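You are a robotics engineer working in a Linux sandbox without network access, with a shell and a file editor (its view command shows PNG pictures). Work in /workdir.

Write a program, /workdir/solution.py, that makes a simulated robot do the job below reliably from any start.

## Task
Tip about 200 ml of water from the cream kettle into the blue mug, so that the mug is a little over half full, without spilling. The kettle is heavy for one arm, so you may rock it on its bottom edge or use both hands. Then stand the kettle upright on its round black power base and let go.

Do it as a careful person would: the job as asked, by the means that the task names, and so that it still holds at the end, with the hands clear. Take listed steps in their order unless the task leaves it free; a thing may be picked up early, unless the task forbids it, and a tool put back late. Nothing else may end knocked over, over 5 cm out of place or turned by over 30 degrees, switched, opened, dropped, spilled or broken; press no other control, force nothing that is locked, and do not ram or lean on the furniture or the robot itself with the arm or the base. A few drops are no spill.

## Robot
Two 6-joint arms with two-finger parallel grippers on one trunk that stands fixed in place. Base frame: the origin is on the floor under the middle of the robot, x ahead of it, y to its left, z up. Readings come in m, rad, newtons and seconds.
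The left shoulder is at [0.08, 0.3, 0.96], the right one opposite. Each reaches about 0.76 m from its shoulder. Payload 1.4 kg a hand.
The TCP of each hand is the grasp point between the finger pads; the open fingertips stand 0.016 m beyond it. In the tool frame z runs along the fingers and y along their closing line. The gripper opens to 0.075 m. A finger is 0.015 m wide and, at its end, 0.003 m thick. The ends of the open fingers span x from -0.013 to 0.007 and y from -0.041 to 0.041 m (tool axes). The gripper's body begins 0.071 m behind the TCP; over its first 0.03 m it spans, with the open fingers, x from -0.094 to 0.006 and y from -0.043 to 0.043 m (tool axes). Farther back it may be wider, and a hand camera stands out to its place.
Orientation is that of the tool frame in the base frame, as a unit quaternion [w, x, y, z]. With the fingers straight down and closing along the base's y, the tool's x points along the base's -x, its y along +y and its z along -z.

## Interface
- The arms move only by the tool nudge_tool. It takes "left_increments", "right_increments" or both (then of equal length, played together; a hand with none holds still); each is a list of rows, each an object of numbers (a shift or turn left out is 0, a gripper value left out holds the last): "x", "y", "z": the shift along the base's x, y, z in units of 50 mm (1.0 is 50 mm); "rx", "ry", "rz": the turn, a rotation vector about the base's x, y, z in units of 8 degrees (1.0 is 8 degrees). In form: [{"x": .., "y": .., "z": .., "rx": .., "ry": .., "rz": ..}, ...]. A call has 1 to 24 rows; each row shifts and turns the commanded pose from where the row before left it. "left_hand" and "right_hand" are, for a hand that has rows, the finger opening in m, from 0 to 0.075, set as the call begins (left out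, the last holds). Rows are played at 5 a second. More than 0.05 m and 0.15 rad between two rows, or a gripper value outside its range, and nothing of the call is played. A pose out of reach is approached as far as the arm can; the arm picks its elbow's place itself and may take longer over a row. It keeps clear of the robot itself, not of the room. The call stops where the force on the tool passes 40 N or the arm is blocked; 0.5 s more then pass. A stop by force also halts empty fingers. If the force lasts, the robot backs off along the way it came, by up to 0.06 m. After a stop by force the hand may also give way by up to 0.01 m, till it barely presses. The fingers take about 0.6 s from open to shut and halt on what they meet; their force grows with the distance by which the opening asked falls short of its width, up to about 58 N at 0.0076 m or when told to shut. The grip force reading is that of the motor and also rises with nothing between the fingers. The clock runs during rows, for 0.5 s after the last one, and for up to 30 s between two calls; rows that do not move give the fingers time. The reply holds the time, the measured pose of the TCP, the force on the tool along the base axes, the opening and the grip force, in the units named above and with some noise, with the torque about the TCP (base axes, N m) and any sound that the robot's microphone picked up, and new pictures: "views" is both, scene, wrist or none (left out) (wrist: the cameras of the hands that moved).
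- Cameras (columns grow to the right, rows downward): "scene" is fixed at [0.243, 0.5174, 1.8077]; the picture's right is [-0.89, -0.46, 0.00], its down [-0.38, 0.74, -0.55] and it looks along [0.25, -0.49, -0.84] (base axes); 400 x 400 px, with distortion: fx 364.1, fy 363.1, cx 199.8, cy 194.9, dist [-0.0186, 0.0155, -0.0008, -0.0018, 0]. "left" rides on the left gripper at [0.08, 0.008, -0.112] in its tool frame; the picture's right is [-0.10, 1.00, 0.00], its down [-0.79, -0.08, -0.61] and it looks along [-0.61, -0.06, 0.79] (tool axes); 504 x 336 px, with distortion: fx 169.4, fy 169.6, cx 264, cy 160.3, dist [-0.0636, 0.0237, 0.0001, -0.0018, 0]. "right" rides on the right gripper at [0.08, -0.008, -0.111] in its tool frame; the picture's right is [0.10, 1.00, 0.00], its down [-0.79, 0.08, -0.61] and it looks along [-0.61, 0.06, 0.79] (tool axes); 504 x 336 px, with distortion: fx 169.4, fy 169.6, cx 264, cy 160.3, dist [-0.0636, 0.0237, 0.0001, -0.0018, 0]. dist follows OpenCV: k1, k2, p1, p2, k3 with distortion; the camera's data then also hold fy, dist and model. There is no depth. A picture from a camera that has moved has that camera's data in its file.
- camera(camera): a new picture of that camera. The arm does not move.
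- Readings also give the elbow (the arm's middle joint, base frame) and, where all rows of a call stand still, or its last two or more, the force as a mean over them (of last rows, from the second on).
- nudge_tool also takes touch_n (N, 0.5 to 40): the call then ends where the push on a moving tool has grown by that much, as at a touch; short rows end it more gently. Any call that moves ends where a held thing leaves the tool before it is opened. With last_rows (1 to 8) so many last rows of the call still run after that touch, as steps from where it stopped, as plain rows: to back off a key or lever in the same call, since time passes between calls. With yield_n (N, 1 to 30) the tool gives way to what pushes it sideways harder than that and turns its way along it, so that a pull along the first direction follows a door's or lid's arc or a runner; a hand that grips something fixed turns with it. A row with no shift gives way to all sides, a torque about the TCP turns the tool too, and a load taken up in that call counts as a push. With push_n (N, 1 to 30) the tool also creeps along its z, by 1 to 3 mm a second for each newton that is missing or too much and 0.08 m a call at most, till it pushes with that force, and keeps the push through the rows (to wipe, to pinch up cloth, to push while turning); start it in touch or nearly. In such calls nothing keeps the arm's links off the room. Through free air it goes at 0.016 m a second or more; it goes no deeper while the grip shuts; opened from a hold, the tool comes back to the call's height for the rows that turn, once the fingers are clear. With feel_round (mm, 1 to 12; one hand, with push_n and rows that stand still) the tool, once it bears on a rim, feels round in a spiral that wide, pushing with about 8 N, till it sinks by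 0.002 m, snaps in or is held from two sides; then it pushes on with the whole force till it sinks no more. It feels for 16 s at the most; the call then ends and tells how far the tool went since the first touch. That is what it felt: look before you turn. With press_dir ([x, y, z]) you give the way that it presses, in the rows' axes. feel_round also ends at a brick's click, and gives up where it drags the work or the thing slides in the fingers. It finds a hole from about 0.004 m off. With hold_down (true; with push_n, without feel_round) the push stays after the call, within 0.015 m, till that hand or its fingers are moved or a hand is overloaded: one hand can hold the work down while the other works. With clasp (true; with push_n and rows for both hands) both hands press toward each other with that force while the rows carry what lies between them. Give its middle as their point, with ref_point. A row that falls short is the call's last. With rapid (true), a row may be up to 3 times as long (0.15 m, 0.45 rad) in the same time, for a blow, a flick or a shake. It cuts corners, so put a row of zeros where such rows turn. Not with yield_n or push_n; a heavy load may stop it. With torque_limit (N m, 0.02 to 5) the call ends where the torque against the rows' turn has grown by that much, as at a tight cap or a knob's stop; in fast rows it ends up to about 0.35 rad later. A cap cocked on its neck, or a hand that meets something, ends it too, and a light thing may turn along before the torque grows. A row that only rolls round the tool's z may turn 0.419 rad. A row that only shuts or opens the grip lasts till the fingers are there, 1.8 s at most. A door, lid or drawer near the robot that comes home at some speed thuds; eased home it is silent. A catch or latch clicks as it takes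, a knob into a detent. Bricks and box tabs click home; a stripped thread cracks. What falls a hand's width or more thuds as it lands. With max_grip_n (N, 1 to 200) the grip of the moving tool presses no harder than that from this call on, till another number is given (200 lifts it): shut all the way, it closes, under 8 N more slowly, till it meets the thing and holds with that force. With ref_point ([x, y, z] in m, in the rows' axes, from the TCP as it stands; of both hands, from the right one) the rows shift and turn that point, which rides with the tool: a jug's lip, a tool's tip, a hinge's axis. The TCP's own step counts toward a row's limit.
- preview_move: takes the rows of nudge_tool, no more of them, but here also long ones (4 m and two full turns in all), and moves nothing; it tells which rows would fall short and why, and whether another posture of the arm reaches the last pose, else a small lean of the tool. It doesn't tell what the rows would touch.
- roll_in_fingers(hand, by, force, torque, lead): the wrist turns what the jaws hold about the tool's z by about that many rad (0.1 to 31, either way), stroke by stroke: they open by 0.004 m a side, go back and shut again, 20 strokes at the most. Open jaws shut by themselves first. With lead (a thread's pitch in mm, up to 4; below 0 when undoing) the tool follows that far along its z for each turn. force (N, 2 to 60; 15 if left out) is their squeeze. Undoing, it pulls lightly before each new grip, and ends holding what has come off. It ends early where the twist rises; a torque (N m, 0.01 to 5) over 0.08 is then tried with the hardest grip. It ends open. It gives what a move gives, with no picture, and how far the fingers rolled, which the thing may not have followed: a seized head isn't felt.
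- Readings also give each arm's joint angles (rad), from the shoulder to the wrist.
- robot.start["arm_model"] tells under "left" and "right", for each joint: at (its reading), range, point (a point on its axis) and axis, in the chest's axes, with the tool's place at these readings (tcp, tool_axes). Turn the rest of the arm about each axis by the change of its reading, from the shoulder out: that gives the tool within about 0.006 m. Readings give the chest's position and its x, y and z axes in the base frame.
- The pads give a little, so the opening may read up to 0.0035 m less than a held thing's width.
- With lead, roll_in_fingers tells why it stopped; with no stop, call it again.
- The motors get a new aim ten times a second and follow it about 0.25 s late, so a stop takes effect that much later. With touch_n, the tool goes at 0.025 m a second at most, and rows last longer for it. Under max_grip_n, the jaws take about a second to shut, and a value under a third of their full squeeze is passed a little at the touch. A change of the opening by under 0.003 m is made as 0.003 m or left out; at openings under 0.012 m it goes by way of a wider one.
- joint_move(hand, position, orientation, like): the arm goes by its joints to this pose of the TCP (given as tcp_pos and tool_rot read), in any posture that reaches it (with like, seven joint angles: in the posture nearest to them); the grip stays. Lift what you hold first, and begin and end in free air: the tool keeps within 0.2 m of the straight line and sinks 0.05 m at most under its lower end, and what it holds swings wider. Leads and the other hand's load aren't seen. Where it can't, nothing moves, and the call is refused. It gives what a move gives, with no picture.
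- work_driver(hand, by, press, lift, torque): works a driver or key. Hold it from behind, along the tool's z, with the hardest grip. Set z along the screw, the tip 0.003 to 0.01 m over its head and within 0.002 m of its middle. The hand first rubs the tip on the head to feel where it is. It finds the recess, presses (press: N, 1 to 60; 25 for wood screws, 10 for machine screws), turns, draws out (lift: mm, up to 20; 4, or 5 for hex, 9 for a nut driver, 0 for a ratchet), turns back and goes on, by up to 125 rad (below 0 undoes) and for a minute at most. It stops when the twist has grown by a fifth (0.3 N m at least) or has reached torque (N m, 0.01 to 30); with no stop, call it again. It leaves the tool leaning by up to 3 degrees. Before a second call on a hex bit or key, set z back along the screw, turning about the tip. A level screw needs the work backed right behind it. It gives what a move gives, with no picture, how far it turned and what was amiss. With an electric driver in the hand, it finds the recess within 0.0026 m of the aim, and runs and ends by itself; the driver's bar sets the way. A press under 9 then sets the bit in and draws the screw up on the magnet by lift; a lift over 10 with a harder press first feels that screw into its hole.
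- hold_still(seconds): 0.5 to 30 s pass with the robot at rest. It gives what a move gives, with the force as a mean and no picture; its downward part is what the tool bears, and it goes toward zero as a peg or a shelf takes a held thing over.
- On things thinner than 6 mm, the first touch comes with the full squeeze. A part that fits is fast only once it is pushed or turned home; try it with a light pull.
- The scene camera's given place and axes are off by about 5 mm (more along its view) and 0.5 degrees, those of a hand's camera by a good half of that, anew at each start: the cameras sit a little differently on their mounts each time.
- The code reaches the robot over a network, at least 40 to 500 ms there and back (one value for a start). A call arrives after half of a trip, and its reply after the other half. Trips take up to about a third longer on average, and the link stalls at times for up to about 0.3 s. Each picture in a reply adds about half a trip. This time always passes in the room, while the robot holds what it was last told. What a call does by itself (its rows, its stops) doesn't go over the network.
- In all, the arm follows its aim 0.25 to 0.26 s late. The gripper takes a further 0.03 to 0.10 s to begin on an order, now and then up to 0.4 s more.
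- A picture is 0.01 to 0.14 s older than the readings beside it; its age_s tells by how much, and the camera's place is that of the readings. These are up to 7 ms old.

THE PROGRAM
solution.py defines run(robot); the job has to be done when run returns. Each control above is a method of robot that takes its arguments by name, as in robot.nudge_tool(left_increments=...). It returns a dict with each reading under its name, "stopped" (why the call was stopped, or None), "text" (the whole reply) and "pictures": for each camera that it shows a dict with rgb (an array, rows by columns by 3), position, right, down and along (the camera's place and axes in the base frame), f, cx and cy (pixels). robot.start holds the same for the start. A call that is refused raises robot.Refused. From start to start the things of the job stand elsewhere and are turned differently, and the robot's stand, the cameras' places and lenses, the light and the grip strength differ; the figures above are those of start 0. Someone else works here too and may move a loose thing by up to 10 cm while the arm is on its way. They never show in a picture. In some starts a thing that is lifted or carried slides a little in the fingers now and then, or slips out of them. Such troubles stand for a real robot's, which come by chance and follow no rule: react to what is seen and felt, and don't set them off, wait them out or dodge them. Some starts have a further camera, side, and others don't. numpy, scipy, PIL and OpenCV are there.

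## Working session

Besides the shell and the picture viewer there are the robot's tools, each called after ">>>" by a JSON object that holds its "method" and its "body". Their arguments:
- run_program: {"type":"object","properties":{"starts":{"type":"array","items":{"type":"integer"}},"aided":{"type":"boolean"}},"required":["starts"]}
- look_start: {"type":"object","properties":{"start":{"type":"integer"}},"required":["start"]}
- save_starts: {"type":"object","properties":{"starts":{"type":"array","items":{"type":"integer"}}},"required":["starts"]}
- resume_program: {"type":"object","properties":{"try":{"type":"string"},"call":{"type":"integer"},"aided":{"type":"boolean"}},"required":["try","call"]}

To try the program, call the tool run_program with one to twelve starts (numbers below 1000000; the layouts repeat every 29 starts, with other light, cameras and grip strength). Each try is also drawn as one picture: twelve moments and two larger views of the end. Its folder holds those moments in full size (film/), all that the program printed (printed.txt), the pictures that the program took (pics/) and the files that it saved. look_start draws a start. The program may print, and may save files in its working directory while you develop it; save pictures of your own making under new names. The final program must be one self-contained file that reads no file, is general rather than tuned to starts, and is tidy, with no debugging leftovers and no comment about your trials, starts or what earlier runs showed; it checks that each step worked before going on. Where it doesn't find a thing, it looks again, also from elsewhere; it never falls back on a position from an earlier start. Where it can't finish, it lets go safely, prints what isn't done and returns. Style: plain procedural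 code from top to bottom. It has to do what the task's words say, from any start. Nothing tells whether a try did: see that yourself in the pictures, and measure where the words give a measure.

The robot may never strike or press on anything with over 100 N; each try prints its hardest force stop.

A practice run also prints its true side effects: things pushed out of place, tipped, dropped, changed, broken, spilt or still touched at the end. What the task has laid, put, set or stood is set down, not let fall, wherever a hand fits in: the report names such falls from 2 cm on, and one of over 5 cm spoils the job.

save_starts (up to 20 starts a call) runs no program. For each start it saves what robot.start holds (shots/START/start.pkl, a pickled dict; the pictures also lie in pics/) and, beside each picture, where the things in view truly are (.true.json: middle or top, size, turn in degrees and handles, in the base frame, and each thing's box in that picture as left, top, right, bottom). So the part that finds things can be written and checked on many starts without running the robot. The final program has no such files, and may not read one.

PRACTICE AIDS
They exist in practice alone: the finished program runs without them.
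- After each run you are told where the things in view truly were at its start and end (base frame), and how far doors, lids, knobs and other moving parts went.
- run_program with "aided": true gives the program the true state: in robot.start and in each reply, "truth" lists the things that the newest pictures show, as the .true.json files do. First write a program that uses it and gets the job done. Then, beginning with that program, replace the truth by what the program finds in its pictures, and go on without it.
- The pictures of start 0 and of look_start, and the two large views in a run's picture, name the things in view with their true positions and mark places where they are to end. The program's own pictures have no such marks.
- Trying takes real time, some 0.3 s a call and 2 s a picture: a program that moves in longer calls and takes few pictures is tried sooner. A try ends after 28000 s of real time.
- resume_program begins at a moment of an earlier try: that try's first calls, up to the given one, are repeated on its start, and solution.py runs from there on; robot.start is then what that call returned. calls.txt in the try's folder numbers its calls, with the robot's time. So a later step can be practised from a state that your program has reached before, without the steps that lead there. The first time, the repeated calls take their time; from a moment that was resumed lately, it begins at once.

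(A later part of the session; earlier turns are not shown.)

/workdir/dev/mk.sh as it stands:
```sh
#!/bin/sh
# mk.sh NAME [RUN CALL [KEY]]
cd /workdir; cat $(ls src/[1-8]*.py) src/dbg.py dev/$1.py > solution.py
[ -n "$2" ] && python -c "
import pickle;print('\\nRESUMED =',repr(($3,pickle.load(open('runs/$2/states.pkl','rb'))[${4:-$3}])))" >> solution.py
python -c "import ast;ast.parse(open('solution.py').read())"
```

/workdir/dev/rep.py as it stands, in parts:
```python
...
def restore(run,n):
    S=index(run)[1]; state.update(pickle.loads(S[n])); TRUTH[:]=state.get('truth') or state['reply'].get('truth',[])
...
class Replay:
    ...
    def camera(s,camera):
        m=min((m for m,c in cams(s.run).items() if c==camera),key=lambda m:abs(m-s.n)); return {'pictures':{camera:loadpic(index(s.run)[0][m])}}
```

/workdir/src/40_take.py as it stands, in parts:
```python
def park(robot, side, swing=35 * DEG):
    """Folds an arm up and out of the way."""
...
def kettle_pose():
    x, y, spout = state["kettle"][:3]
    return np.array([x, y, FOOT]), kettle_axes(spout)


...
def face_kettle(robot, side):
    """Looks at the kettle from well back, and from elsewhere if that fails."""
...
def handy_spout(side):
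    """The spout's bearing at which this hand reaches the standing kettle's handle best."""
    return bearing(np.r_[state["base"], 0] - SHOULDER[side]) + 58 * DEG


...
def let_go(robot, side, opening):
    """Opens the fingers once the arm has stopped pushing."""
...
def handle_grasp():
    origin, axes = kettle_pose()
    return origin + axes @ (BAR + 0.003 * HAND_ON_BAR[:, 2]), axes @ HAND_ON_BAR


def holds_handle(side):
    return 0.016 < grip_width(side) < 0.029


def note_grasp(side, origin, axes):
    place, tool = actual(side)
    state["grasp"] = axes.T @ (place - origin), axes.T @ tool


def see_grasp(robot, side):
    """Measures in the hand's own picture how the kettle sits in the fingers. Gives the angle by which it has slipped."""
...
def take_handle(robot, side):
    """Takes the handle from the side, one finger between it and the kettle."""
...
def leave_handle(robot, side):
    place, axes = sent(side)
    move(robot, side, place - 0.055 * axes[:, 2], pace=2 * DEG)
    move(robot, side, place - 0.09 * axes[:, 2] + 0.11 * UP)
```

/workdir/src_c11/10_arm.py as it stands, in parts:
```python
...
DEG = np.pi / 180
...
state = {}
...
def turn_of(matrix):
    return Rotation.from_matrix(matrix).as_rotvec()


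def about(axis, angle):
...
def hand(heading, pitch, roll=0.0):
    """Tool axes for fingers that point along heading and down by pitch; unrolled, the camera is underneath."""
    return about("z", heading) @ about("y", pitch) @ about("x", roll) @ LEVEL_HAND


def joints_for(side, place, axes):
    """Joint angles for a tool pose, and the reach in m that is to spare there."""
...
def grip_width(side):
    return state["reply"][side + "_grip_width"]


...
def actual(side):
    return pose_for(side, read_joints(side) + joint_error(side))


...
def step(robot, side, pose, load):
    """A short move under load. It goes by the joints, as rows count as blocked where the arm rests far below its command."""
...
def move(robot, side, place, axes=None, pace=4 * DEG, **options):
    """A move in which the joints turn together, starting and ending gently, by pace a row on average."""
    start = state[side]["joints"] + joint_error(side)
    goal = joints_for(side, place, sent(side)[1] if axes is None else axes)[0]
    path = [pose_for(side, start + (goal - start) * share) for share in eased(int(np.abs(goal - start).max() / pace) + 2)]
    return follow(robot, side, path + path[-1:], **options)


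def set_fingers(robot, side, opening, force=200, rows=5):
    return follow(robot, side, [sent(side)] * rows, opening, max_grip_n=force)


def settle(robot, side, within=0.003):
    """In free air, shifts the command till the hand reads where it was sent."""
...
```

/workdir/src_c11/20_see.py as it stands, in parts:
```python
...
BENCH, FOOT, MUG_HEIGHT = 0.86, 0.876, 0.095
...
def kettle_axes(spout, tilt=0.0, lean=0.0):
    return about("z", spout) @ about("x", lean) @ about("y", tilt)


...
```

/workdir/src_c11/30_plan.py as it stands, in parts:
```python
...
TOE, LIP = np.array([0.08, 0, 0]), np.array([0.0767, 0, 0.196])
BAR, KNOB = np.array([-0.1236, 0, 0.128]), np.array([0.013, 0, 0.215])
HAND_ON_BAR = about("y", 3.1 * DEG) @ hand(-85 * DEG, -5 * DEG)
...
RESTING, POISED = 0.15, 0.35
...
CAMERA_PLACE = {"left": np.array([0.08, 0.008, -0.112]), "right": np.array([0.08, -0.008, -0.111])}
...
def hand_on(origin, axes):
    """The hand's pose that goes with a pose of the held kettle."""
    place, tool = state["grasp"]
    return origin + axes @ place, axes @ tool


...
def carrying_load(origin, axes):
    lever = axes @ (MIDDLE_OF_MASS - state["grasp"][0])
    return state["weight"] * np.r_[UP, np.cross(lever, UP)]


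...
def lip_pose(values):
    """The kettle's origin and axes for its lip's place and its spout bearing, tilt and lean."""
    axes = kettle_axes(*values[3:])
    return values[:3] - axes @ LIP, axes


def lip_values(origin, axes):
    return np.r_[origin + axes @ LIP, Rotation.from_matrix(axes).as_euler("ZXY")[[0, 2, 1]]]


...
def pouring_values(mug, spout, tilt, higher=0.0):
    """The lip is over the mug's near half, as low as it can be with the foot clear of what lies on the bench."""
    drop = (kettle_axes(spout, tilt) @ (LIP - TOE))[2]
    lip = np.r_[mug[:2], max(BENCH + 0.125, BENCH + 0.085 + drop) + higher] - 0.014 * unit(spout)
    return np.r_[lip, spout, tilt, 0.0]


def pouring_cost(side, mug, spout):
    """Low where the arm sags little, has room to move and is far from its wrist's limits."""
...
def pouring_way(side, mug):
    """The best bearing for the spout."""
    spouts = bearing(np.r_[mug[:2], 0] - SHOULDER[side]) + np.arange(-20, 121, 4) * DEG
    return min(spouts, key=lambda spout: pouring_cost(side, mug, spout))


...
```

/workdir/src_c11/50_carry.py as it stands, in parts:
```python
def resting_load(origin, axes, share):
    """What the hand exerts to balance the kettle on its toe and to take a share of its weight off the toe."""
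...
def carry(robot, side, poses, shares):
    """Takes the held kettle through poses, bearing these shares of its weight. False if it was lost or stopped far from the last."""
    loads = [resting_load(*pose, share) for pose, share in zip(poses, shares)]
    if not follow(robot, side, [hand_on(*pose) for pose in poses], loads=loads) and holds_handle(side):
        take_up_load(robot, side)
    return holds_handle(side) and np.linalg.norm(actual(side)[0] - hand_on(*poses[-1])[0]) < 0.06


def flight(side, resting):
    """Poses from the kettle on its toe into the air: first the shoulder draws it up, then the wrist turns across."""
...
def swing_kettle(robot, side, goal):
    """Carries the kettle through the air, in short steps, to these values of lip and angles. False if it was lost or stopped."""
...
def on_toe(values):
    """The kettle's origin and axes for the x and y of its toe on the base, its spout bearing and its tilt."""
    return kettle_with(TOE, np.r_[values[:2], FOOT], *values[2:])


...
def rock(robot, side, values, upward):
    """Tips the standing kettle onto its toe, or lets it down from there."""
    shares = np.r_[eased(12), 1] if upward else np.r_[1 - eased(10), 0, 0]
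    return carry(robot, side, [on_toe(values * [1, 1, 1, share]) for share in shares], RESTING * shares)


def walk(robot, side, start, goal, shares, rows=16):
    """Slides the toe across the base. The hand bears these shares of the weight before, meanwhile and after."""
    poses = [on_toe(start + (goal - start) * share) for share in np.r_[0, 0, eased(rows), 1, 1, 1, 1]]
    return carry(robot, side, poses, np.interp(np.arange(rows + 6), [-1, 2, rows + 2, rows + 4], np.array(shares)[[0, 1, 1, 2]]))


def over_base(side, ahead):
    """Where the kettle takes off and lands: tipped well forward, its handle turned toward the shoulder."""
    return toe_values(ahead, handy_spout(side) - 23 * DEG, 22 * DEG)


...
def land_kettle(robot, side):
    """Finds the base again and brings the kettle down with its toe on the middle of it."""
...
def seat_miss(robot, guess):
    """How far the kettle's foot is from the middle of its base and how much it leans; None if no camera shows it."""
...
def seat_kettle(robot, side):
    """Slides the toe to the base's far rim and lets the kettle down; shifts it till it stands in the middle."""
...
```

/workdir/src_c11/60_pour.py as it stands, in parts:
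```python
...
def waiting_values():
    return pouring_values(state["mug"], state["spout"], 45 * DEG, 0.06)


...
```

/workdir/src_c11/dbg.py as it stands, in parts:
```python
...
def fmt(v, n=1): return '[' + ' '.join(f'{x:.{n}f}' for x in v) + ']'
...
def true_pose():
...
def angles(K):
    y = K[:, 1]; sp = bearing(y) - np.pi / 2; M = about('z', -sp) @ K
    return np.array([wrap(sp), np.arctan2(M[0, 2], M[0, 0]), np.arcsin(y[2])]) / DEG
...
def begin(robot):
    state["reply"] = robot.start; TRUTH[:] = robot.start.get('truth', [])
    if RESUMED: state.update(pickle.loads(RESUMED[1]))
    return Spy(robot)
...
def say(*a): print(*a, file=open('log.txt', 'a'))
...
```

View /workdir/runs/066_start68/film.png

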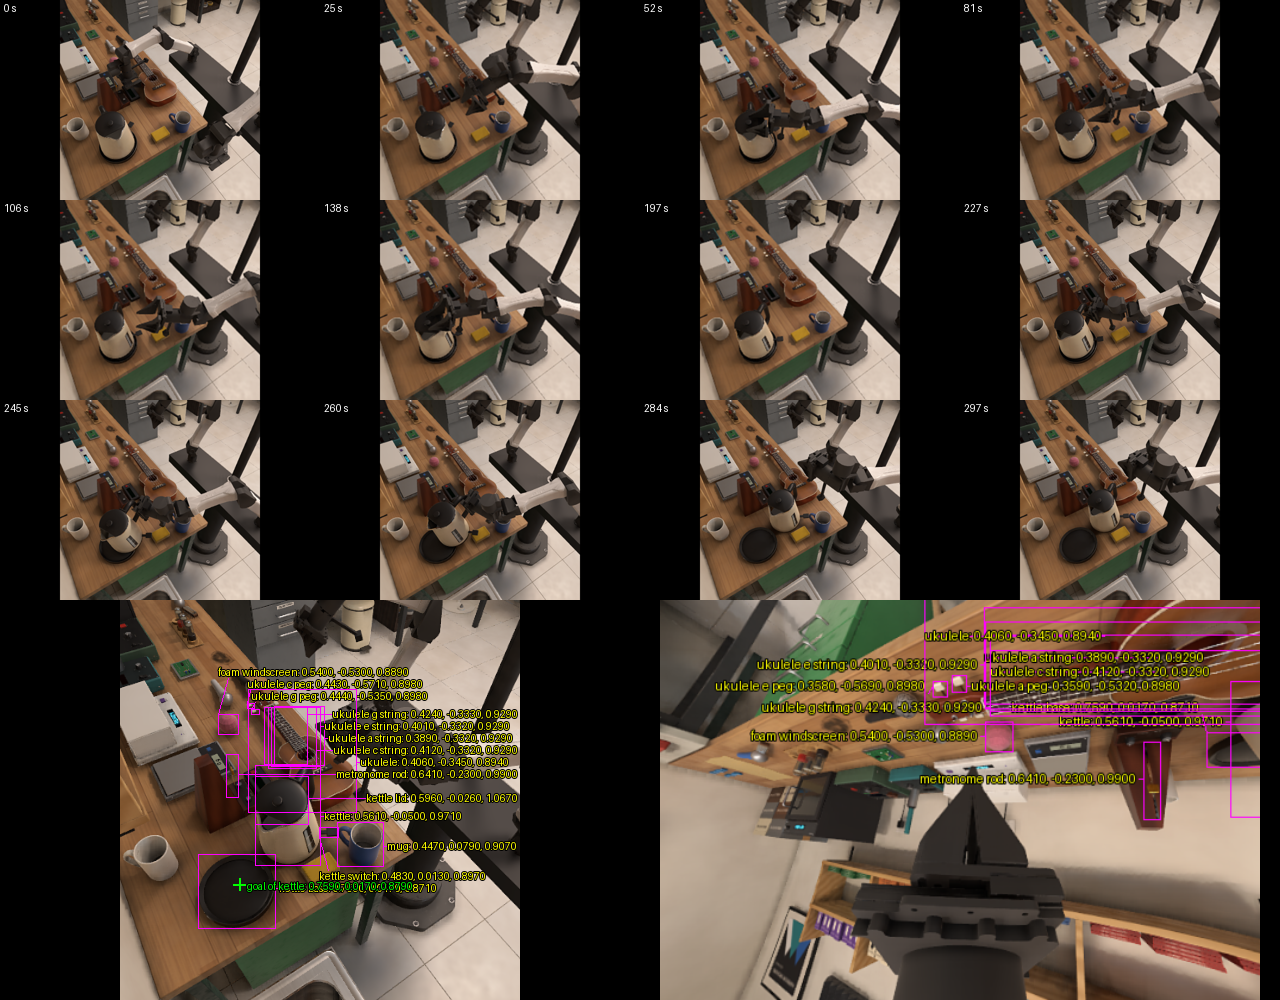

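```bash
cd /workdir; cat > dev/t13.py <<'E'
exec(open('/workdir/dev/rep.py').read())
restore('065_start68',90); state['errors']=np.zeros(48)
ST={'A1':(0.772,0.161),'A2':(0.772,0.091),'B1':(0.76,0.118),'B2':(0.76,0.018),'B3':(0.81,0.118),'B4':(0.76,0.068),'B5':(0.76,-0.032)}
for p,d in ((-5,0.003),(-20,0.01),(-28,0.012)):
    H=about("y", 3.1 * DEG) @ hand(-85 * DEG, p * DEG); state['grasp']=(BAR+d*H[:,2],H); print('pitch',p)
    for k,b in ST.items():
        state['base']=np.array(b); side='left'
        g=hand_on(np.r_[b,FOOT],kettle_axes(handy_spout(side))); q,sp=joints_for(side,*g)
        fl=flight(side,over_base(side,-0.05)); L=np.array([lip_values(*f) for f in fl]); Q=np.array([joints_for(side,*hand_on(*f))[0] for f in fl])
        cam=g[0]+g[1]@CAMERA_PLACE[side]
        print(' ',k,'spare %.0f'%(sp*1000),fmt(q/DEG,0),'cam z %.0f'%((cam[2]-BENCH)*1000),'lean',fmt(L[2::3,5]/DEG,0),'tilt',fmt(L[2::3,4]/DEG,0),'toe z',fmt([1000*((f[0]+f[1]@TOE)[2]-FOOT) for f in fl[2::3]],0),'qend',fmt(Q[-1]/DEG,0))
    for m in ((0.4,-0.03),(0.56,-0.16),(0.45,-0.16),(0.37,0.21),(0.46,-0.04),(0.4,0.1)):
        m=np.r_[m,0]; s=pouring_way('left',m); print('  mug',m[:2],'spout %.0f cost %.3f'%(s/DEG,pouring_cost('left',m,s)),[fmt(joints_for('left',*hand_on(*lip_pose(pouring_values(m,s,t*DEG))))[0]/DEG,0) for t in (45,85)])
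E
python dev/t13.py | cut -c1-230
```

```text
pitch -5
  A1 spare 91 [-14 47 83 -45 -24 -5] cam z 55 lean [0 0 0 0 0 0 0] tilt [22 22 23 25 28 32 34] toe z [2 23 66 117 164 197 215] qend [-0 1 75 12 -68 -40]
  A2 spare 75 [-19 51 76 -42 -24 -5] cam z 55 lean [0 0 0 0 0 0 0] tilt [22 22 23 25 28 32 34] toe z [2 24 68 119 166 198 215] qend [-6 1 75 12 -68 -40]
  B1 spare 94 [-18 47 84 -46 -24 -5] cam z 55 lean [0 0 0 0 0 0 0] tilt [22 22 23 25 28 32 34] toe z [2 23 66 117 163 197 215] qend [-4 1 75 11 -68 -40]
  B2 spare 63 [-25 54 71 -40 -24 -5] cam z 55 lean [0 0 0 0 0 0 0] tilt [22 22 23 25 28 32 34] toe z [2 25 69 121 167 199 216] qend [-11 1 75 12 -68 -40]
  B3 spare 46 [-16 58 62 -36 -24 -5] cam z 55 lean [0 0 0 0 0 0 0] tilt [22 22 23 25 28 32 34] toe z [2 27 74 128 175 207 223] qend [-3 1 73 14 -68 -40]
  B4 spare 80 [-21 50 78 -43 -24 -5] cam z 55 lean [0 0 0 0 0 0 0] tilt [22 22 23 25 28 32 34] toe z [2 24 67 119 165 198 215] qend [-8 1 75 12 -68 -40]
  B5 spare 43 [-28 59 61 -35 -24 -5] cam z 55 lean [0 0 0 0 0 0 0] tilt [22 22 23 25 28 32 34] toe z [2 27 76 131 180 212 228] qend [-15 1 72 15 -68 -40]
  mug [ 0.4  -0.03] spout -12 cost 0.075 ['[-34 -27 127 -10 -61 -47]', '[-27 -0 107 -2 -70 -74]']
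  mug [ 0.56 -0.16] spout -7 cost 0.132 ['[-40 18 86 -13 -50 -47]', '[-33 49 38 12 -59 -80]']
  mug [ 0.45 -0.16] spout -22 cost 0.084 ['[-41 3 103 -16 -64 -47]', '[-36 31 68 6 -70 -74]']
  mug [0.37 0.21] spout 24 cost 0.098 ['[-13 -64 135 19 -46 -47]', '[11 -37 131 11 -71 -74]']
  mug [ 0.46 -0.04] spout -12 cost 0.073 ['[-29 -14 119 -14 -66 -47]', '[-24 13 92 2 -73 -72]']
  mug [0.4 0.1] spout 2 cost 0.070 ['[-15 -45 134 2 -66 -47]', '[-8 -16 119 6 -75 -70]']
pitch -20
  A1 spare 89 [-15 56 82 -69 -21 -11] cam z 34 lean [-0 -0 -0 -0 -0 -0 -0] tilt [22 22 22 24 27 31 34] toe z [2 29 84 150 211 253 275] qend [-2 1 76 -10 -57 -59]
  A2 spare 72 [-20 59 75 -66 -21 -11] cam z 34 lean [-0 -0 -0 -0 -0 -0 -0] tilt [22 22 22 24 27 31 34] toe z [2 30 86 153 213 254 275] qend [-7 1 75 -10 -57 -59]
  B1 spare 91 [-18 56 83 -70 -21 -11] cam z 34 lean [-0 -0 -0 -0 -0 -0 -0] tilt [22 22 22 24 27 31 34] toe z [2 29 83 149 210 253 275] qend [-5 1 76 -10 -57 -59]
  B2 spare 60 [-25 62 69 -63 -21 -11] cam z 34 lean [-0 -0 -0 -0 -0 -0 -0] tilt [22 22 22 24 27 31 34] toe z [2 31 88 155 215 255 275] qend [-13 1 75 -10 -57 -59]
  B3 spare 43 [-17 66 61 -58 -21 -11] cam z 34 lean [-0 -0 -0 -0 -0 -0 -0] tilt [22 22 22 24 27 31 34] toe z [2 32 90 158 217 256 275] qend [-5 1 75 -10 -57 -59]
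  B4 spare 77 [-22 58 77 -67 -21 -11] cam z 34 lean [-0 -0 -0 -0 -0 -0 -0] tilt [22 22 22 24 27 31 34] toe z [2 30 85 152 212 254 275] qend [-9 1 75 -10 -57 -59]
  B5 spare 40 [-29 67 59 -57 -21 -11] cam z 34 lean [-0 -0 -0 -0 -0 -0 -0] tilt [22 22 22 24 27 31 34] toe z [2 33 91 159 218 257 275] qend [-16 1 75 -10 -57 -59]
  mug [ 0.4  -0.03] spout -24 cost 0.069 ['[-24 -24 140 -54 -69 -75]', '[-24 -2 110 -6 -69 -76]']
  mug [ 0.56 -0.16] spout -19 cost 0.110 ['[-35 17 99 -42 -54 -63]', '[-31 43 49 5 -57 -80]']
  mug [ 0.45 -0.16] spout -34 cost 0.083 ['[-34 7 114 -58 -69 -75]', '[-34 28 73 1 -69 -76]']
  mug [0.37 0.21] spout 16 cost 0.105 ['[5 -75 148 -3 -60 -66]', '[12 -42 135 8 -66 -77]']
  mug [ 0.46 -0.04] spout -20 cost 0.069 ['[-24 -13 132 -53 -66 -71]', '[-23 8 99 -7 -67 -77]']
  mug [0.4 0.1] spout -6 cost 0.070 ['[-6 -49 150 -40 -70 -76]', '[-6 -21 125 -2 -70 -76]']
pitch -28
  A1 spare 80 [-15 62 78 -80 -19 -14] cam z 26 lean [-0 -0 -0 -0 -0 -0 -0] tilt [22 22 22 24 27 31 34] toe z [2 31 89 161 228 275 299] qend [-3 1 76 -17 -50 -64]
  A2 spare 63 [-20 65 71 -76 -19 -14] cam z 26 lean [-0 -0 -0 -0 -0 -0 -0] tilt [22 22 22 24 27 31 34] toe z [2 32 92 165 231 276 299] qend [-8 1 75 -17 -50 -64]
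  B1 spare 82 [-18 61 79 -80 -19 -14] cam z 26 lean [-0 -0 -0 -0 -0 -0 -0] tilt [22 22 22 24 27 31 34] toe z [2 31 89 161 228 275 299] qend [-7 1 76 -17 -50 -64]
  B2 spare 51 [-26 68 65 -73 -19 -14] cam z 26 lean [-0 -0 -0 -0 -0 -0 -0] tilt [22 22 22 24 27 31 34] toe z [2 33 94 167 233 277 299] qend [-14 1 75 -17 -50 -64]
  B3 spare 33 [-17 73 55 -67 -19 -14] cam z 26 lean [-0 -0 -0 -0 -0 -0 -0] tilt [22 22 22 24 27 31 34] toe z [2 34 97 171 236 279 299] qend [-6 1 75 -16 -50 -64]
  B4 spare 68 [-22 64 73 -77 -19 -14] cam z 26 lean [-0 -0 -0 -0 -0 -0 -0] tilt [22 22 22 24 27 31 34] toe z [2 32 91 164 230 276 299] qend [-10 1 75 -17 -50 -64]
  B5 spare 31 [-29 74 53 -66 -19 -14] cam z 26 lean [-0 -0 -0 -0 -0 -0 -0] tilt [22 22 22 24 27 31 34] toe z [2 35 97 171 236 279 299] qend [-17 1 75 -16 -50 -64]
  mug [ 0.4  -0.03] spout -24 cost 0.070 ['[-26 -27 146 -60 -60 -78]', '[-25 -7 116 -11 -61 -80]']
  mug [ 0.56 -0.16] spout -27 cost 0.101 ['[-31 20 101 -60 -58 -75]', '[-30 43 51 3 -58 -80]']
  mug [ 0.45 -0.16] spout -34 cost 0.084 ['[-35 5 120 -67 -60 -78]', '[-35 22 82 -7 -60 -80]']
  mug [0.37 0.21] spout 64 cost 0.119 ['[-75 -14 141 -79 67 -10]', '[-52 -39 135 -0 54 -91]']
  mug [ 0.46 -0.04] spout -24 cost 0.070 ['[-22 -10 136 -71 -64 -82]', '[-23 6 103 -11 -63 -79]']
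  mug [0.4 0.1] spout -10 cost 0.066 ['[-1 -45 156 -66 -69 -93]', '[-5 -24 127 -5 -67 -78]']
```

```bash
cd /workdir; cat > dev/e51.py <<'E'
def run(robot):
    global BAR, HAND_ON_BAR
    robot = begin(robot); side='left'
    BAR = np.array([-0.1236, 0, 0.128]); HAND_ON_BAR = about("y", 3.1 * DEG) @ hand(-85 * DEG, -20 * DEG)
    def deeper():
        origin, axes = kettle_pose()
        return origin + axes @ (BAR + 0.009 * HAND_ON_BAR[:, 2]), axes @ HAND_ON_BAR
    globals()['handle_grasp'] = deeper
    def show(tag, peek=True):
        if peek:
            see_grasp(robot,side); h=state['grasp']
            seen=fmt(h[1].T@(BAR-h[0])*1000,0)+fmt(turn_of(HAND_ON_BAR@h[1].T)/DEG)
        robot.camera(camera='scene'); o,K=true_pose(); p,A=actual(side)
        say(f"{tag} #{robot.n} t{state['reply']['clock']:.1f} w{grip_width(side)*1000:.1f} tilt{angles(K)[1]:.1f} lean{angles(K)[2]:.1f} toez{((o+K@TOE)[2]-FOOT)*1000:.0f} true bar{fmt(A.T@(o+K@BAR-p)*1000,0)}{fmt(turn_of(HAND_ON_BAR@A.T@K)/DEG)}", 'seen '+seen if peek else '')
    for attempt in range(2):
        if attempt: park(robot, side); face_kettle(robot, side)
        if not take_handle(robot, side): say('no grasp'); return
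        origin, axes = kettle_pose()
        rocked = np.r_[(origin + axes @ TOE)[:2], state["kettle"][2], 9 * DEG]
        show('start')
        rock(robot, side, rocked, True)
        drawn = over_base(side, -0.05)
        walk(robot, side, rocked, drawn, (RESTING, 0.55, POISED)); show('walked')
        for k in range(2):
            p=on_toe(drawn); step(robot, side, hand_on(*p), resting_load(*p, POISED)); show('again', k==1)
        poses = flight(side, drawn)
        if attempt == 0:
            for k in range(3,len(poses),2):
                p=poses[k]; step(robot, side, hand_on(*p), carrying_load(*p)); show(f'fl{k}', False)
                if not holds_handle(side): return
        else:
            carry(robot, side, poses, np.interp(np.arange(len(poses)), [-1, 2], [POISED, 1]))
        show('lifted')
        if not holds_handle(side): return
        state['spout'] = pouring_way(side, state['mug'])
        swing_kettle(robot, side, waiting_values()); show('waiting')
        swing_kettle(robot, side, pouring_values(state["mug"], state["spout"], 62 * DEG)); show('62')
        swing_kettle(robot, side, waiting_values())
        land_kettle(robot, side); show('landed')
        if not holds_handle(side): return
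        seat_kettle(robot, side)
        let_go(robot, side, 0.05)
        leave_handle(robot, side)
E
sh dev/mk.sh e51 065_start68 79
```

```text
(no output)
```

>>> {"method": "resume_program", "body": {"try": "065_start68", "call": 79, "aided": true}}

```text
start 68: the program ran to its end; ended at 227 s after 9 calls; force stops 0; side effects: none; picture: runs/067_start68/film.png
truly, at the start (base frame, m): kettle middle [0.76, -0.013, 0.974], turned -90.0 degrees; mug middle [0.448, 0.079, 0.907], turned -61.0 degrees; kettle base middle [0.76, 0.018, 0.871], turned -90.0 degrees; bench tuner power key middle [0.564, -0.296, 0.882], slid to -0.0 (shut 0.0, open 0.002); bench tuner middle [0.56, -0.25, 0.87], turned -90.0 degrees; ukulele g string middle [0.428, -0.328, 0.929], slid to -0.0 (shut 0.0, open 0.003); ukulele c string middle [0.417, -0.328, 0.929], slid to -0.0 (shut 0.0, open 0.003); ukulele e string middle [0.405, -0.327, 0.929], slid to -0.0 (shut 0.0, open 0.003); ukulele a string middle [0.394, -0.327, 0.929], slid to -0.0 (shut 0.0, open 0.003); ukulele middle [0.41, -0.341, 0.894], turned 178.0 degrees; metronome tempo knob middle [0.622, -0.26, 0.896], turned to 135.0 degrees (shut 0.0, open 270.0); metronome run knob middle [0.622, -0.2, 0.896], turned to 0.0 degrees (shut 0.0, open 90.0); metronome rod middle [0.641, -0.23, 0.99], turned to -0.0 degrees (shut -30.0, open 30.0); metronome middle [0.678, -0.23, 0.965], turned -90.0 degrees; parts scale tare key middle [0.64, -0.455, 0.884], slid to -0.0 (shut 0.0, open 0.002); foam windscreen middle [0.54, -0.53, 0.889]
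truly, at the end (base frame, m): kettle middle [0.737, -0.006, 0.974], turned -144.0 degrees; mug middle [0.471, 0.066, 0.907], turned -59.0 degrees; kettle base middle [0.76, 0.017, 0.871], turned -90.0 degrees; kettle lid middle [0.76, 0.01, 1.075], turned to -0.0 degrees (shut 0.0, open 82.0); ukulele a string middle [0.394, -0.327, 0.929], slid to -0.0 (shut 0.0, open 0.003); ukulele a peg middle [0.362, -0.527, 0.898], turned to 0.0 degrees (shut -180.0, open 180.0); kettle switch middle [0.66, 0.058, 0.898], turned to 0.0 degrees (shut 0.0, open 14.0); ukulele e string middle [0.405, -0.327, 0.929], slid to -0.0 (shut 0.0, open 0.003); ukulele c string middle [0.417, -0.328, 0.929], slid to -0.0 (shut 0.0, open 0.003); cleaning sponge middle [0.56, 0.08, 0.875]; ukulele e peg middle [0.36, -0.563, 0.898], turned to 0.0 degrees (shut -180.0, open 180.0); ukulele g string middle [0.428, -0.328, 0.929], slid to -0.0 (shut 0.0, open 0.003); ukulele g peg middle [0.446, -0.53, 0.898], turned to -0.0 degrees (shut -180.0, open 180.0); ukulele c peg middle [0.445, -0.566, 0.898], turned to -0.0 degrees (shut -180.0, open 180.0); metronome rod middle [0.641, -0.23, 0.99], turned to -0.0 degrees (shut -30.0, open 30.0); metronome run knob middle [0.622, -0.2, 0.896], turned to 0.0 degrees (shut 0.0, open 90.0)
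truly, parts that move: bench tuner power key slides from 0 (shut) to 2 (open) mm: -0 at the start, -0 to -0 on the way, -0 at the end; ukulele g string slides from 0 (shut) to 3 (open) mm: -0 at the start, -0 to -0 on the way, -0 at the end; ukulele c string slides from 0 (shut) to 3 (open) mm: -0 at the start, -0 to -0 on the way, -0 at the end; ukulele e string slides from 0 (shut) to 3 (open) mm: -0 at the start, -0 to -0 on the way, -0 at the end; ukulele a string slides from 0 (shut) to 3 (open) mm: -0 at the start, -0 to -0 on the way, -0 at the end; metronome tempo knob turns from 0 (shut) to 270 (open) degrees: 135 at the start, 135 to 135 on the way, 135 at the end; metronome run knob turns from 0 (shut) to 90 (open) degrees: 0 at the start, 0 to 0 on the way, 0 at the end; metronome rod turns from -30 (shut) to 30 (open) degrees: -0 at the start, -0 to -0 on the way, -0 at the end
The left arm stopped in row 4 (left hand): the arm was blocked (forearm on something outside)
```

```bash
cd /workdir; grep -v "fit.*standing_\|fit.*tipped\|bare_base\|resting_k" runs/067_start68/log.txt | cut -c1-170
```

```text
no grasp
```

```bash
cd /workdir; cat runs/067_start68/log.txt | cut -c1-200; tail -9 runs/067_start68/calls.txt; ls runs/067_start68/film runs/067_start68/pics | tr '\n' ' '
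```

```text
  fit0 standing_ scq0.73/1.00 le[-0.7 1.3 -3.0 1.8 3.3 0.4]q0.83/0.73 d[0 -0 -2 -1 2] err[4 7]0
no grasp
80 207.5 s nudge_tool
81 207.9 s camera
82 208.9 s camera
83 215.8 s nudge_tool
84 217.3 s nudge_tool
85 219.6 s nudge_tool
86 221.6 s nudge_tool
87 224.5 s nudge_tool
88 226.8 s nudge_tool
runs/067_start68/film: 00_203s.png 01_203s.png 02_208s.png 03_208s.png 04_208s.png 05_208s.png 06_220s.png 07_220s.png 08_220s.png 09_220s.png 10_227s.png 11_227s.png  runs/067_start68/pics: 106_left.json 106_left.png 108_scene.json 108_scene.png 109_left.json 109_left.png 
```

View /workdir/runs/067_start68/film.png

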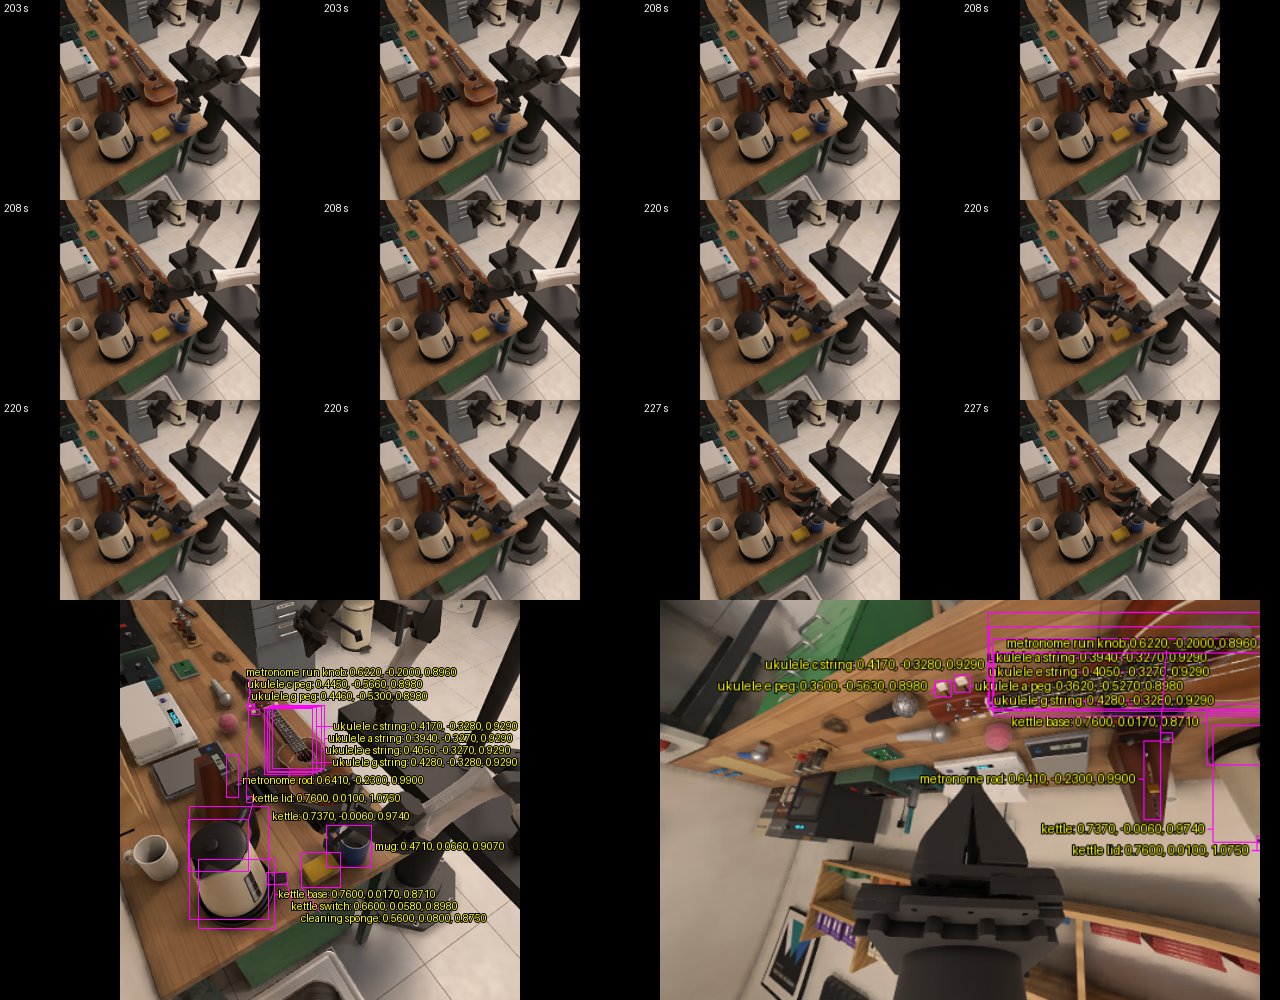

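```bash
cd /workdir; cat > dev/e52.py <<'E'
def run(robot):
    robot = begin(robot); side='left'
    def deeper():
        origin, axes = kettle_pose()
        return origin + axes @ (BAR + 0.009 * HAND_ON_BAR[:, 2]), axes @ HAND_ON_BAR
    globals()['handle_grasp'] = deeper
    def show(tag, peek=True):
        if peek:
            g=state['grasp']; see_grasp(robot,side); h=state['grasp']; state['grasp']=g
            seen=fmt(h[1].T@(BAR-h[0])*1000,0)+fmt(turn_of(HAND_ON_BAR@h[1].T)/DEG)
        robot.camera(camera='scene'); o,K=true_pose(); p,A=actual(side)
        say(f"{tag} #{robot.n} t{state['reply']['clock']:.1f} w{grip_width(side)*1000:.1f} tilt{angles(K)[1]:.1f} lean{angles(K)[2]:.1f} toez{((o+K@TOE)[2]-FOOT)*1000:.0f} true bar{fmt(A.T@(o+K@BAR-p)*1000,0)}{fmt(turn_of(HAND_ON_BAR@A.T@K)/DEG)}", 'seen '+seen if peek else '')
    if not take_handle(robot, side): say('no grasp'); return
    for attempt in range(6):
        origin, axes = kettle_pose()
        rocked = np.r_[(origin + axes @ TOE)[:2], state["kettle"][2], 0]
        show(f'start {attempt}', attempt==0)
        for t in (4,8,12,15,18,21,24):
            p=on_toe(rocked+[0,0,0,t*DEG]); step(robot, side, hand_on(*p), resting_load(*p, RESTING)); say('   ',t,f"{grip_width(side)*1000:.1f}")
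        show('up', attempt<2)
        rock(robot, side, rocked+[0,0,0,24*DEG], False); show('down', False)
        let_go(robot, side, 0.027 if attempt in (0,1,2) else 0.05)
        seat_miss(robot, state['kettle'][:3])
        move(robot, side, *handle_grasp(), 2*DEG); settle(robot, side); set_fingers(robot, side, 0.0, rows=6); note_grasp(side, *kettle_pose())
    let_go(robot, side, 0.05)
    leave_handle(robot, side)
E
sh dev/mk.sh e52 065_start68 79
```

```text
(no output)
```

>>> {"method": "resume_program", "body": {"try": "065_start68", "call": 79, "aided": true}}

```text
start 68: the program ran to its end; ended at 399 s after 125 calls; force stops 0; side effects: none; picture: runs/068_start68/film.png
truly, at the start (base frame, m): kettle middle [0.76, -0.013, 0.974], turned -90.0 degrees; mug middle [0.448, 0.079, 0.907], turned -61.0 degrees; kettle base middle [0.76, 0.018, 0.871], turned -90.0 degrees; bench tuner power key middle [0.564, -0.296, 0.882], slid to -0.0 (shut 0.0, open 0.002); bench tuner middle [0.56, -0.25, 0.87], turned -90.0 degrees; ukulele g string middle [0.428, -0.328, 0.929], slid to -0.0 (shut 0.0, open 0.003); ukulele c string middle [0.417, -0.328, 0.929], slid to -0.0 (shut 0.0, open 0.003); ukulele e string middle [0.405, -0.327, 0.929], slid to -0.0 (shut 0.0, open 0.003); ukulele a string middle [0.394, -0.327, 0.929], slid to -0.0 (shut 0.0, open 0.003); ukulele middle [0.41, -0.341, 0.894], turned 178.0 degrees; metronome tempo knob middle [0.622, -0.26, 0.896], turned to 135.0 degrees (shut 0.0, open 270.0); metronome run knob middle [0.622, -0.2, 0.896], turned to 0.0 degrees (shut 0.0, open 90.0); metronome rod middle [0.641, -0.23, 0.99], turned to -0.0 degrees (shut -30.0, open 30.0); metronome middle [0.678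, -0.23, 0.965], turned -90.0 degrees; parts scale tare key middle [0.64, -0.455, 0.884], slid to -0.0 (shut 0.0, open 0.002); foam windscreen middle [0.54, -0.53, 0.889]
truly, at the end (base frame, m): kettle middle [0.741, 0.002, 0.974], turned -140.0 degrees; mug middle [0.448, 0.079, 0.907], turned -61.0 degrees; kettle base middle [0.764, 0.019, 0.871], turned -90.0 degrees; kettle lid middle [0.763, 0.02, 1.075], turned to -0.0 degrees (shut 0.0, open 82.0); kettle switch middle [0.66, 0.06, 0.898], turned to 0.0 degrees (shut 0.0, open 14.0); ukulele a string middle [0.394, -0.327, 0.929], slid to -0.0 (shut 0.0, open 0.003); ukulele a peg middle [0.362, -0.527, 0.898], turned to 0.0 degrees (shut -180.0, open 180.0); cleaning sponge middle [0.547, 0.099, 0.875]; ukulele e string middle [0.405, -0.327, 0.929], slid to -0.0 (shut 0.0, open 0.003); ukulele c string middle [0.417, -0.328, 0.929], slid to -0.0 (shut 0.0, open 0.003); metronome rod middle [0.641, -0.23, 0.99], turned to -0.0 degrees (shut -30.0, open 30.0); ukulele e peg middle [0.36, -0.563, 0.898], turned to 0.0 degrees (shut -180.0, open 180.0); ukulele g string middle [0.428, -0.328, 0.929], slid to -0.0 (shut 0.0, open 0.003); metronome run knob middle [0.622, -0.2, 0.896], turned to 0.0 degrees (shut 0.0, open 90.0); ukulele g peg middle [0.446, -0.53, 0.898], turned to -0.0 degrees (shut -180.0, open 180.0); metronome middle [0.678, -0.23, 0.965], turned -90.0 degrees
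truly, parts that move: bench tuner power key slides from 0 (shut) to 2 (open) mm: -0 at the start, -0 to -0 on the way, -0 at the end; ukulele g string slides from 0 (shut) to 3 (open) mm: -0 at the start, -0 to -0 on the way, -0 at the end; ukulele c string slides from 0 (shut) to 3 (open) mm: -0 at the start, -0 to -0 on the way, -0 at the end; ukulele e string slides from 0 (shut) to 3 (open) mm: -0 at the start, -0 to -0 on the way, -0 at the end; ukulele a string slides from 0 (shut) to 3 (open) mm: -0 at the start, -0 to -0 on the way, -0 at the end; metronome tempo knob turns from 0 (shut) to 270 (open) degrees: 135 at the start, 135 to 135 on the way, 135 at the end; metronome run knob turns from 0 (shut) to 90 (open) degrees: 0 at the start, 0 to 0 on the way, 0 at the end; metronome rod turns from -30 (shut) to 30 (open) degrees: -0 at the start, -0 to -0 on the way, -0 at the end
```

```bash
cd /workdir; grep -v "fit.*standing_\|fit.*tipped\|bare_base\|resting_k" runs/068_start68/log.txt | awk '/^    /{printf "%s:%s ",$1,$2;next}{print}' | cut -c1-220
```

```text
handle #89 t228 e[1 3 -1] r[-0 0 0] w23.0 lag7 F[-7 4 1] K[0.762 0.013] y-144 t0 B[0.760 0.017] y-90
  fit1 kettle_in le[-0.7 1.3 -3.1 1.9 3.5 0.3]q0.73/0.36 d[2 -6 -1 27 -2 14]
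  fit2 kettle_in le[-0.7 1.3 -3.1 1.9 3.5 0.3]q0.73/0.36 d[0 -1 0 1 0 7]
start 0 #92 t227.6 w23.0 tilt-0.1 lean0.1 toez0 true bar[-0 -10 -4][-0.0 -0.3 0.1] seen [0 -1 -0][1.5 -0.3 1.0]
4:23.0 8:27.6 12:28.9 15:25.8 18:26.4 21:25.8 24:25.8   fit3 kettle_in le[-0.7 1.3 -3.1 1.9 3.5 0.3]q0.56/0.39 d[3 0 -17 141 -106 -4]
up #101 t241.7 w25.8 tilt16.7 lean4.1 toez-3 true bar[28 -8 -0][6.1 -8.1 -0.7] seen [17 3 -3][9.5 -6.4 0.3]
down #103 t248.6 w25.8 tilt-4.4 lean-0.2 toez12 true bar[21 -8 -7][4.4 -6.7 -0.2] 
start 1 #110 t259.1 w23.0 tilt0.1 lean0.1 toez-0 true bar[1 -10 -8][0.5 0.3 0.2] 
4:23.0 8:22.8 12:22.8 15:22.8 18:22.8 21:22.8 24:23.0   fit5 kettle_in le[-0.7 1.3 -3.1 1.9 3.5 0.3]q0.70/0.34 d[3 -5 1 22 -3 11]
up #119 t268.1 w23.0 tilt21.9 lean0.0 toez-4 true bar[8 -10 -1][0.3 -0.3 -0.7] seen [0 -0 -5][1.6 0.1 0.1]
down #121 t275.2 w22.6 tilt-0.1 lean0.1 toez0 true bar[2 -10 -8][1.5 -0.5 0.8] 
start 2 #130 t288.9 w23.0 tilt0.3 lean0.0 toez-1 true bar[-4 -9 -5][-0.8 -0.1 -0.1] 
4:23.0 8:23.0 12:23.0 15:23.0 18:23.0 21:23.0 24:23.0 up #138 t297.7 w23.0 tilt22.4 lean0.7 toez-5 true bar[2 -10 2][-0.5 -0.4 -0.6] 
down #140 t301.7 w23.0 tilt-0.0 lean0.1 toez0 true bar[-4 -10 -5][0.2 -0.6 1.3] 
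start 3 #148 t314.2 w23.0 tilt-0.0 lean0.1 toez-0 true bar[-1 -9 -7][-0.3 -0.2 -0.2] 
4:23.0 8:23.0 12:23.0 15:23.0 18:23.0 21:23.0 24:22.8 up #156 t323.2 w22.8 tilt22.7 lean1.1 toez-4 true bar[5 -10 -0][1.2 0.1 -0.5] 
down #158 t327.2 w22.8 tilt0.1 lean-0.1 toez-0 true bar[-2 -9 -7][0.1 -0.2 -0.1] 
start 4 #166 t340.2 w23.0 tilt0.0 lean0.1 toez-0 true bar[-1 -10 -6][-0.3 -0.1 0.5] 
4:23.0 8:23.0 12:23.0 15:23.0 18:23.0 21:23.0 24:23.0 up #174 t349.1 w23.0 tilt22.4 lean1.2 toez-4 true bar[4 -11 -0][0.9 -0.3 -0.0] 
down #176 t353.1 w23.0 tilt0.1 lean0.0 toez-0 true bar[-1 -10 -7][0.6 -0.3 1.2] 
start 5 #184 t365.0 w23.0 tilt0.1 lean0.1 toez-0 true bar[1 -9 -7][-0.1 -0.1 0.1] 
4:23.0 8:23.0 12:23.0 15:23.0 18:23.0 21:23.0 24:23.0 up #192 t374.1 w23.0 tilt22.6 lean0.5 toez-4 true bar[8 -10 -0][0.5 -0.2 -0.6] 
down #194 t378.2 w23.0 tilt0.1 lean-0.1 toez-0 true bar[1 -10 -7][0.6 -0.3 0.8] 
```

```bash
cd /workdir; grep -v "fit.*standing_\|fit.*tipped" runs/065_start69/log.txt | sed -n '/^handle/,$p' | grep -v "^    true\|kettle_in\|bare_base" | cut -c1-150 | head -50; cat runs/065_start69/printed.txt | cut -c1-150
```

```text
handle #89 t197 e[3 3 2] r[-1 -0 1] w22.9 lag9 F[-5 2 2] K[0.797 0.106] y-131 t0 B[0.801 0.110] y-99
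walked #93 t207 e[15 13 -4] r[1 -3 3] w22.9 lag70 F[3 -1 -8] K[0.734 0.095] y-155 t19 B[0.801 0.110] y-99
lifted #95 t212 e[-0 0 -2] r[0 0 -0] w22.9 lag75 F[1 -2 -16] K[0.476 0.126] y-168 t36 B[0.801 0.110] y-99
pour #113 t50.0 seen48.9 lip[-13 -0 242] lev-1.0:0.00 w22.9 true[-10 9 236]
pour #118 t55.0 seen54.8 lip[-10 1 194] lev12.5:0.11 w22.9 true[-7 5 194]
pour #122 t60.0 seen60.6 lip[-14 2 181] lev-1.0:0.08 w22.9 true[-12 3 183]
pour #126 t60.9 seen59.6 lip[-9 -1 190] lev-1.0:0.05 w22.9 true[-7 1 191]
pour #130 t61.4 seen60.9 lip[-14 -2 188] lev-1.0:0.07 w22.9 true[-12 -1 188]
pour #134 t61.9 seen62.3 lip[-16 0 178] lev-1.0:0.05 w22.9 true[-12 3 179]
pour #140 t0.0 seen43.8 lip[-12 12 272] lev-1.0:0.05 w22.9 true[-10 14 273]
landed #155 t272 e[2 1 -1] r[0 -0 1] w22.9 lag56 F[-14 3 -5] K[0.767 0.095] y-157 t21 B[0.801 0.110] y-99
  fit39 resting_k siq0.45/0.90 scq0.77/0.69 d[-2 3 1 -16 3 2 10]
  fit40 resting_k scq0.84/0.69 d[-4 1 0 -8 -2 -1 -1]
down (array([-0.002, -0.002]), np.float64(0.007866612843985063)) #160 t280 e[-0 -1 0] r[-1 -0 -0] w22.9 lag5 F[9 -2 0] K[0.798 0.106] y-136 t0 B[0.801
  fit41 resting_k siq0.47/1.00 scq0.74/1.00 d[1 2 2 -9 4 3 11]
handle #183 t326 e[3 5 1] r[-0 -0 1] w22.9 lag9 F[-7 2 0] K[0.798 0.106] y-136 t0 B[0.801 0.110] y-99
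  fit46 resting_k siq0.39/0.92 scq0.83/0.70 d[-4 -0 19 -7 3 1 9]
  fit47 resting_k scq0.82/0.69 d[-3 -1 5 -7 -3 -1 -0]
down (array([ 0.   , -0.001]), np.float64(0.007665097063910047)) #191 t341 e[1 1 -3] r[-1 -0 0] w22.9 lag9 F[9 -3 -2] K[0.798 0.106] y-135 t0 B[0.800 
  fit48 resting_k siq0.45/1.00 scq0.78/1.00 d[-1 1 9 -3 6 2 8]
handle #214 t388 e[3 2 1] r[-0 -0 1] w22.9 lag8 F[-6 2 1] K[0.797 0.105] y-136 t0 B[0.800 0.109] y-100
  fit53 resting_k siq0.44/0.92 scq0.81/0.69 d[-5 0 14 -1 9 1 9]
  fit54 resting_k scq0.84/0.70 d[-3 -1 1 -1 1 -0 -0]
down (array([-0.001,  0.   ]), np.float64(0.0009994096732652703)) #222 t402 e[1 1 -4] r[-0 -0 -0] w22.9 lag10 F[10 -2 -1] K[0.798 0.108] y-136 t0 B[0.
  fit55 resting_k siq0.46/1.00 scq0.76/1.00 d[-2 1 10 -0 8 2 9]
handle #245 t448 e[3 3 1] r[-0 -0 1] w22.9 lag8 F[-6 2 1] K[0.796 0.106] y-136 t0 B[0.800 0.109] y-100
  fit60 resting_k siq0.44/0.92 scq0.79/0.71 d[-4 -1 3 1 11 -0 8]
  fit61 resting_k scq0.83/0.71 d[-2 -1 -6 -3 1 -1 -1]
down (array([ 0., -0.]), np.float64(0.002961593923705651)) #253 t463 e[2 1 -5] r[-0 0 -0] w22.9 lag10 F[9 -2 -0] K[0.798 0.107] y-136 t0 B[0.798 0.108
  fit62 resting_k siq0.45/1.00 scq0.73/1.00 d[-2 1 9 -1 10 1 9]
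  fit63 resting_k scq0.76/1.00 d[-0 -0 -0 -1 1 -0 0]
Done: the kettle is on its base, and the water is reckoned to stand 57 mm high in the mug.
```

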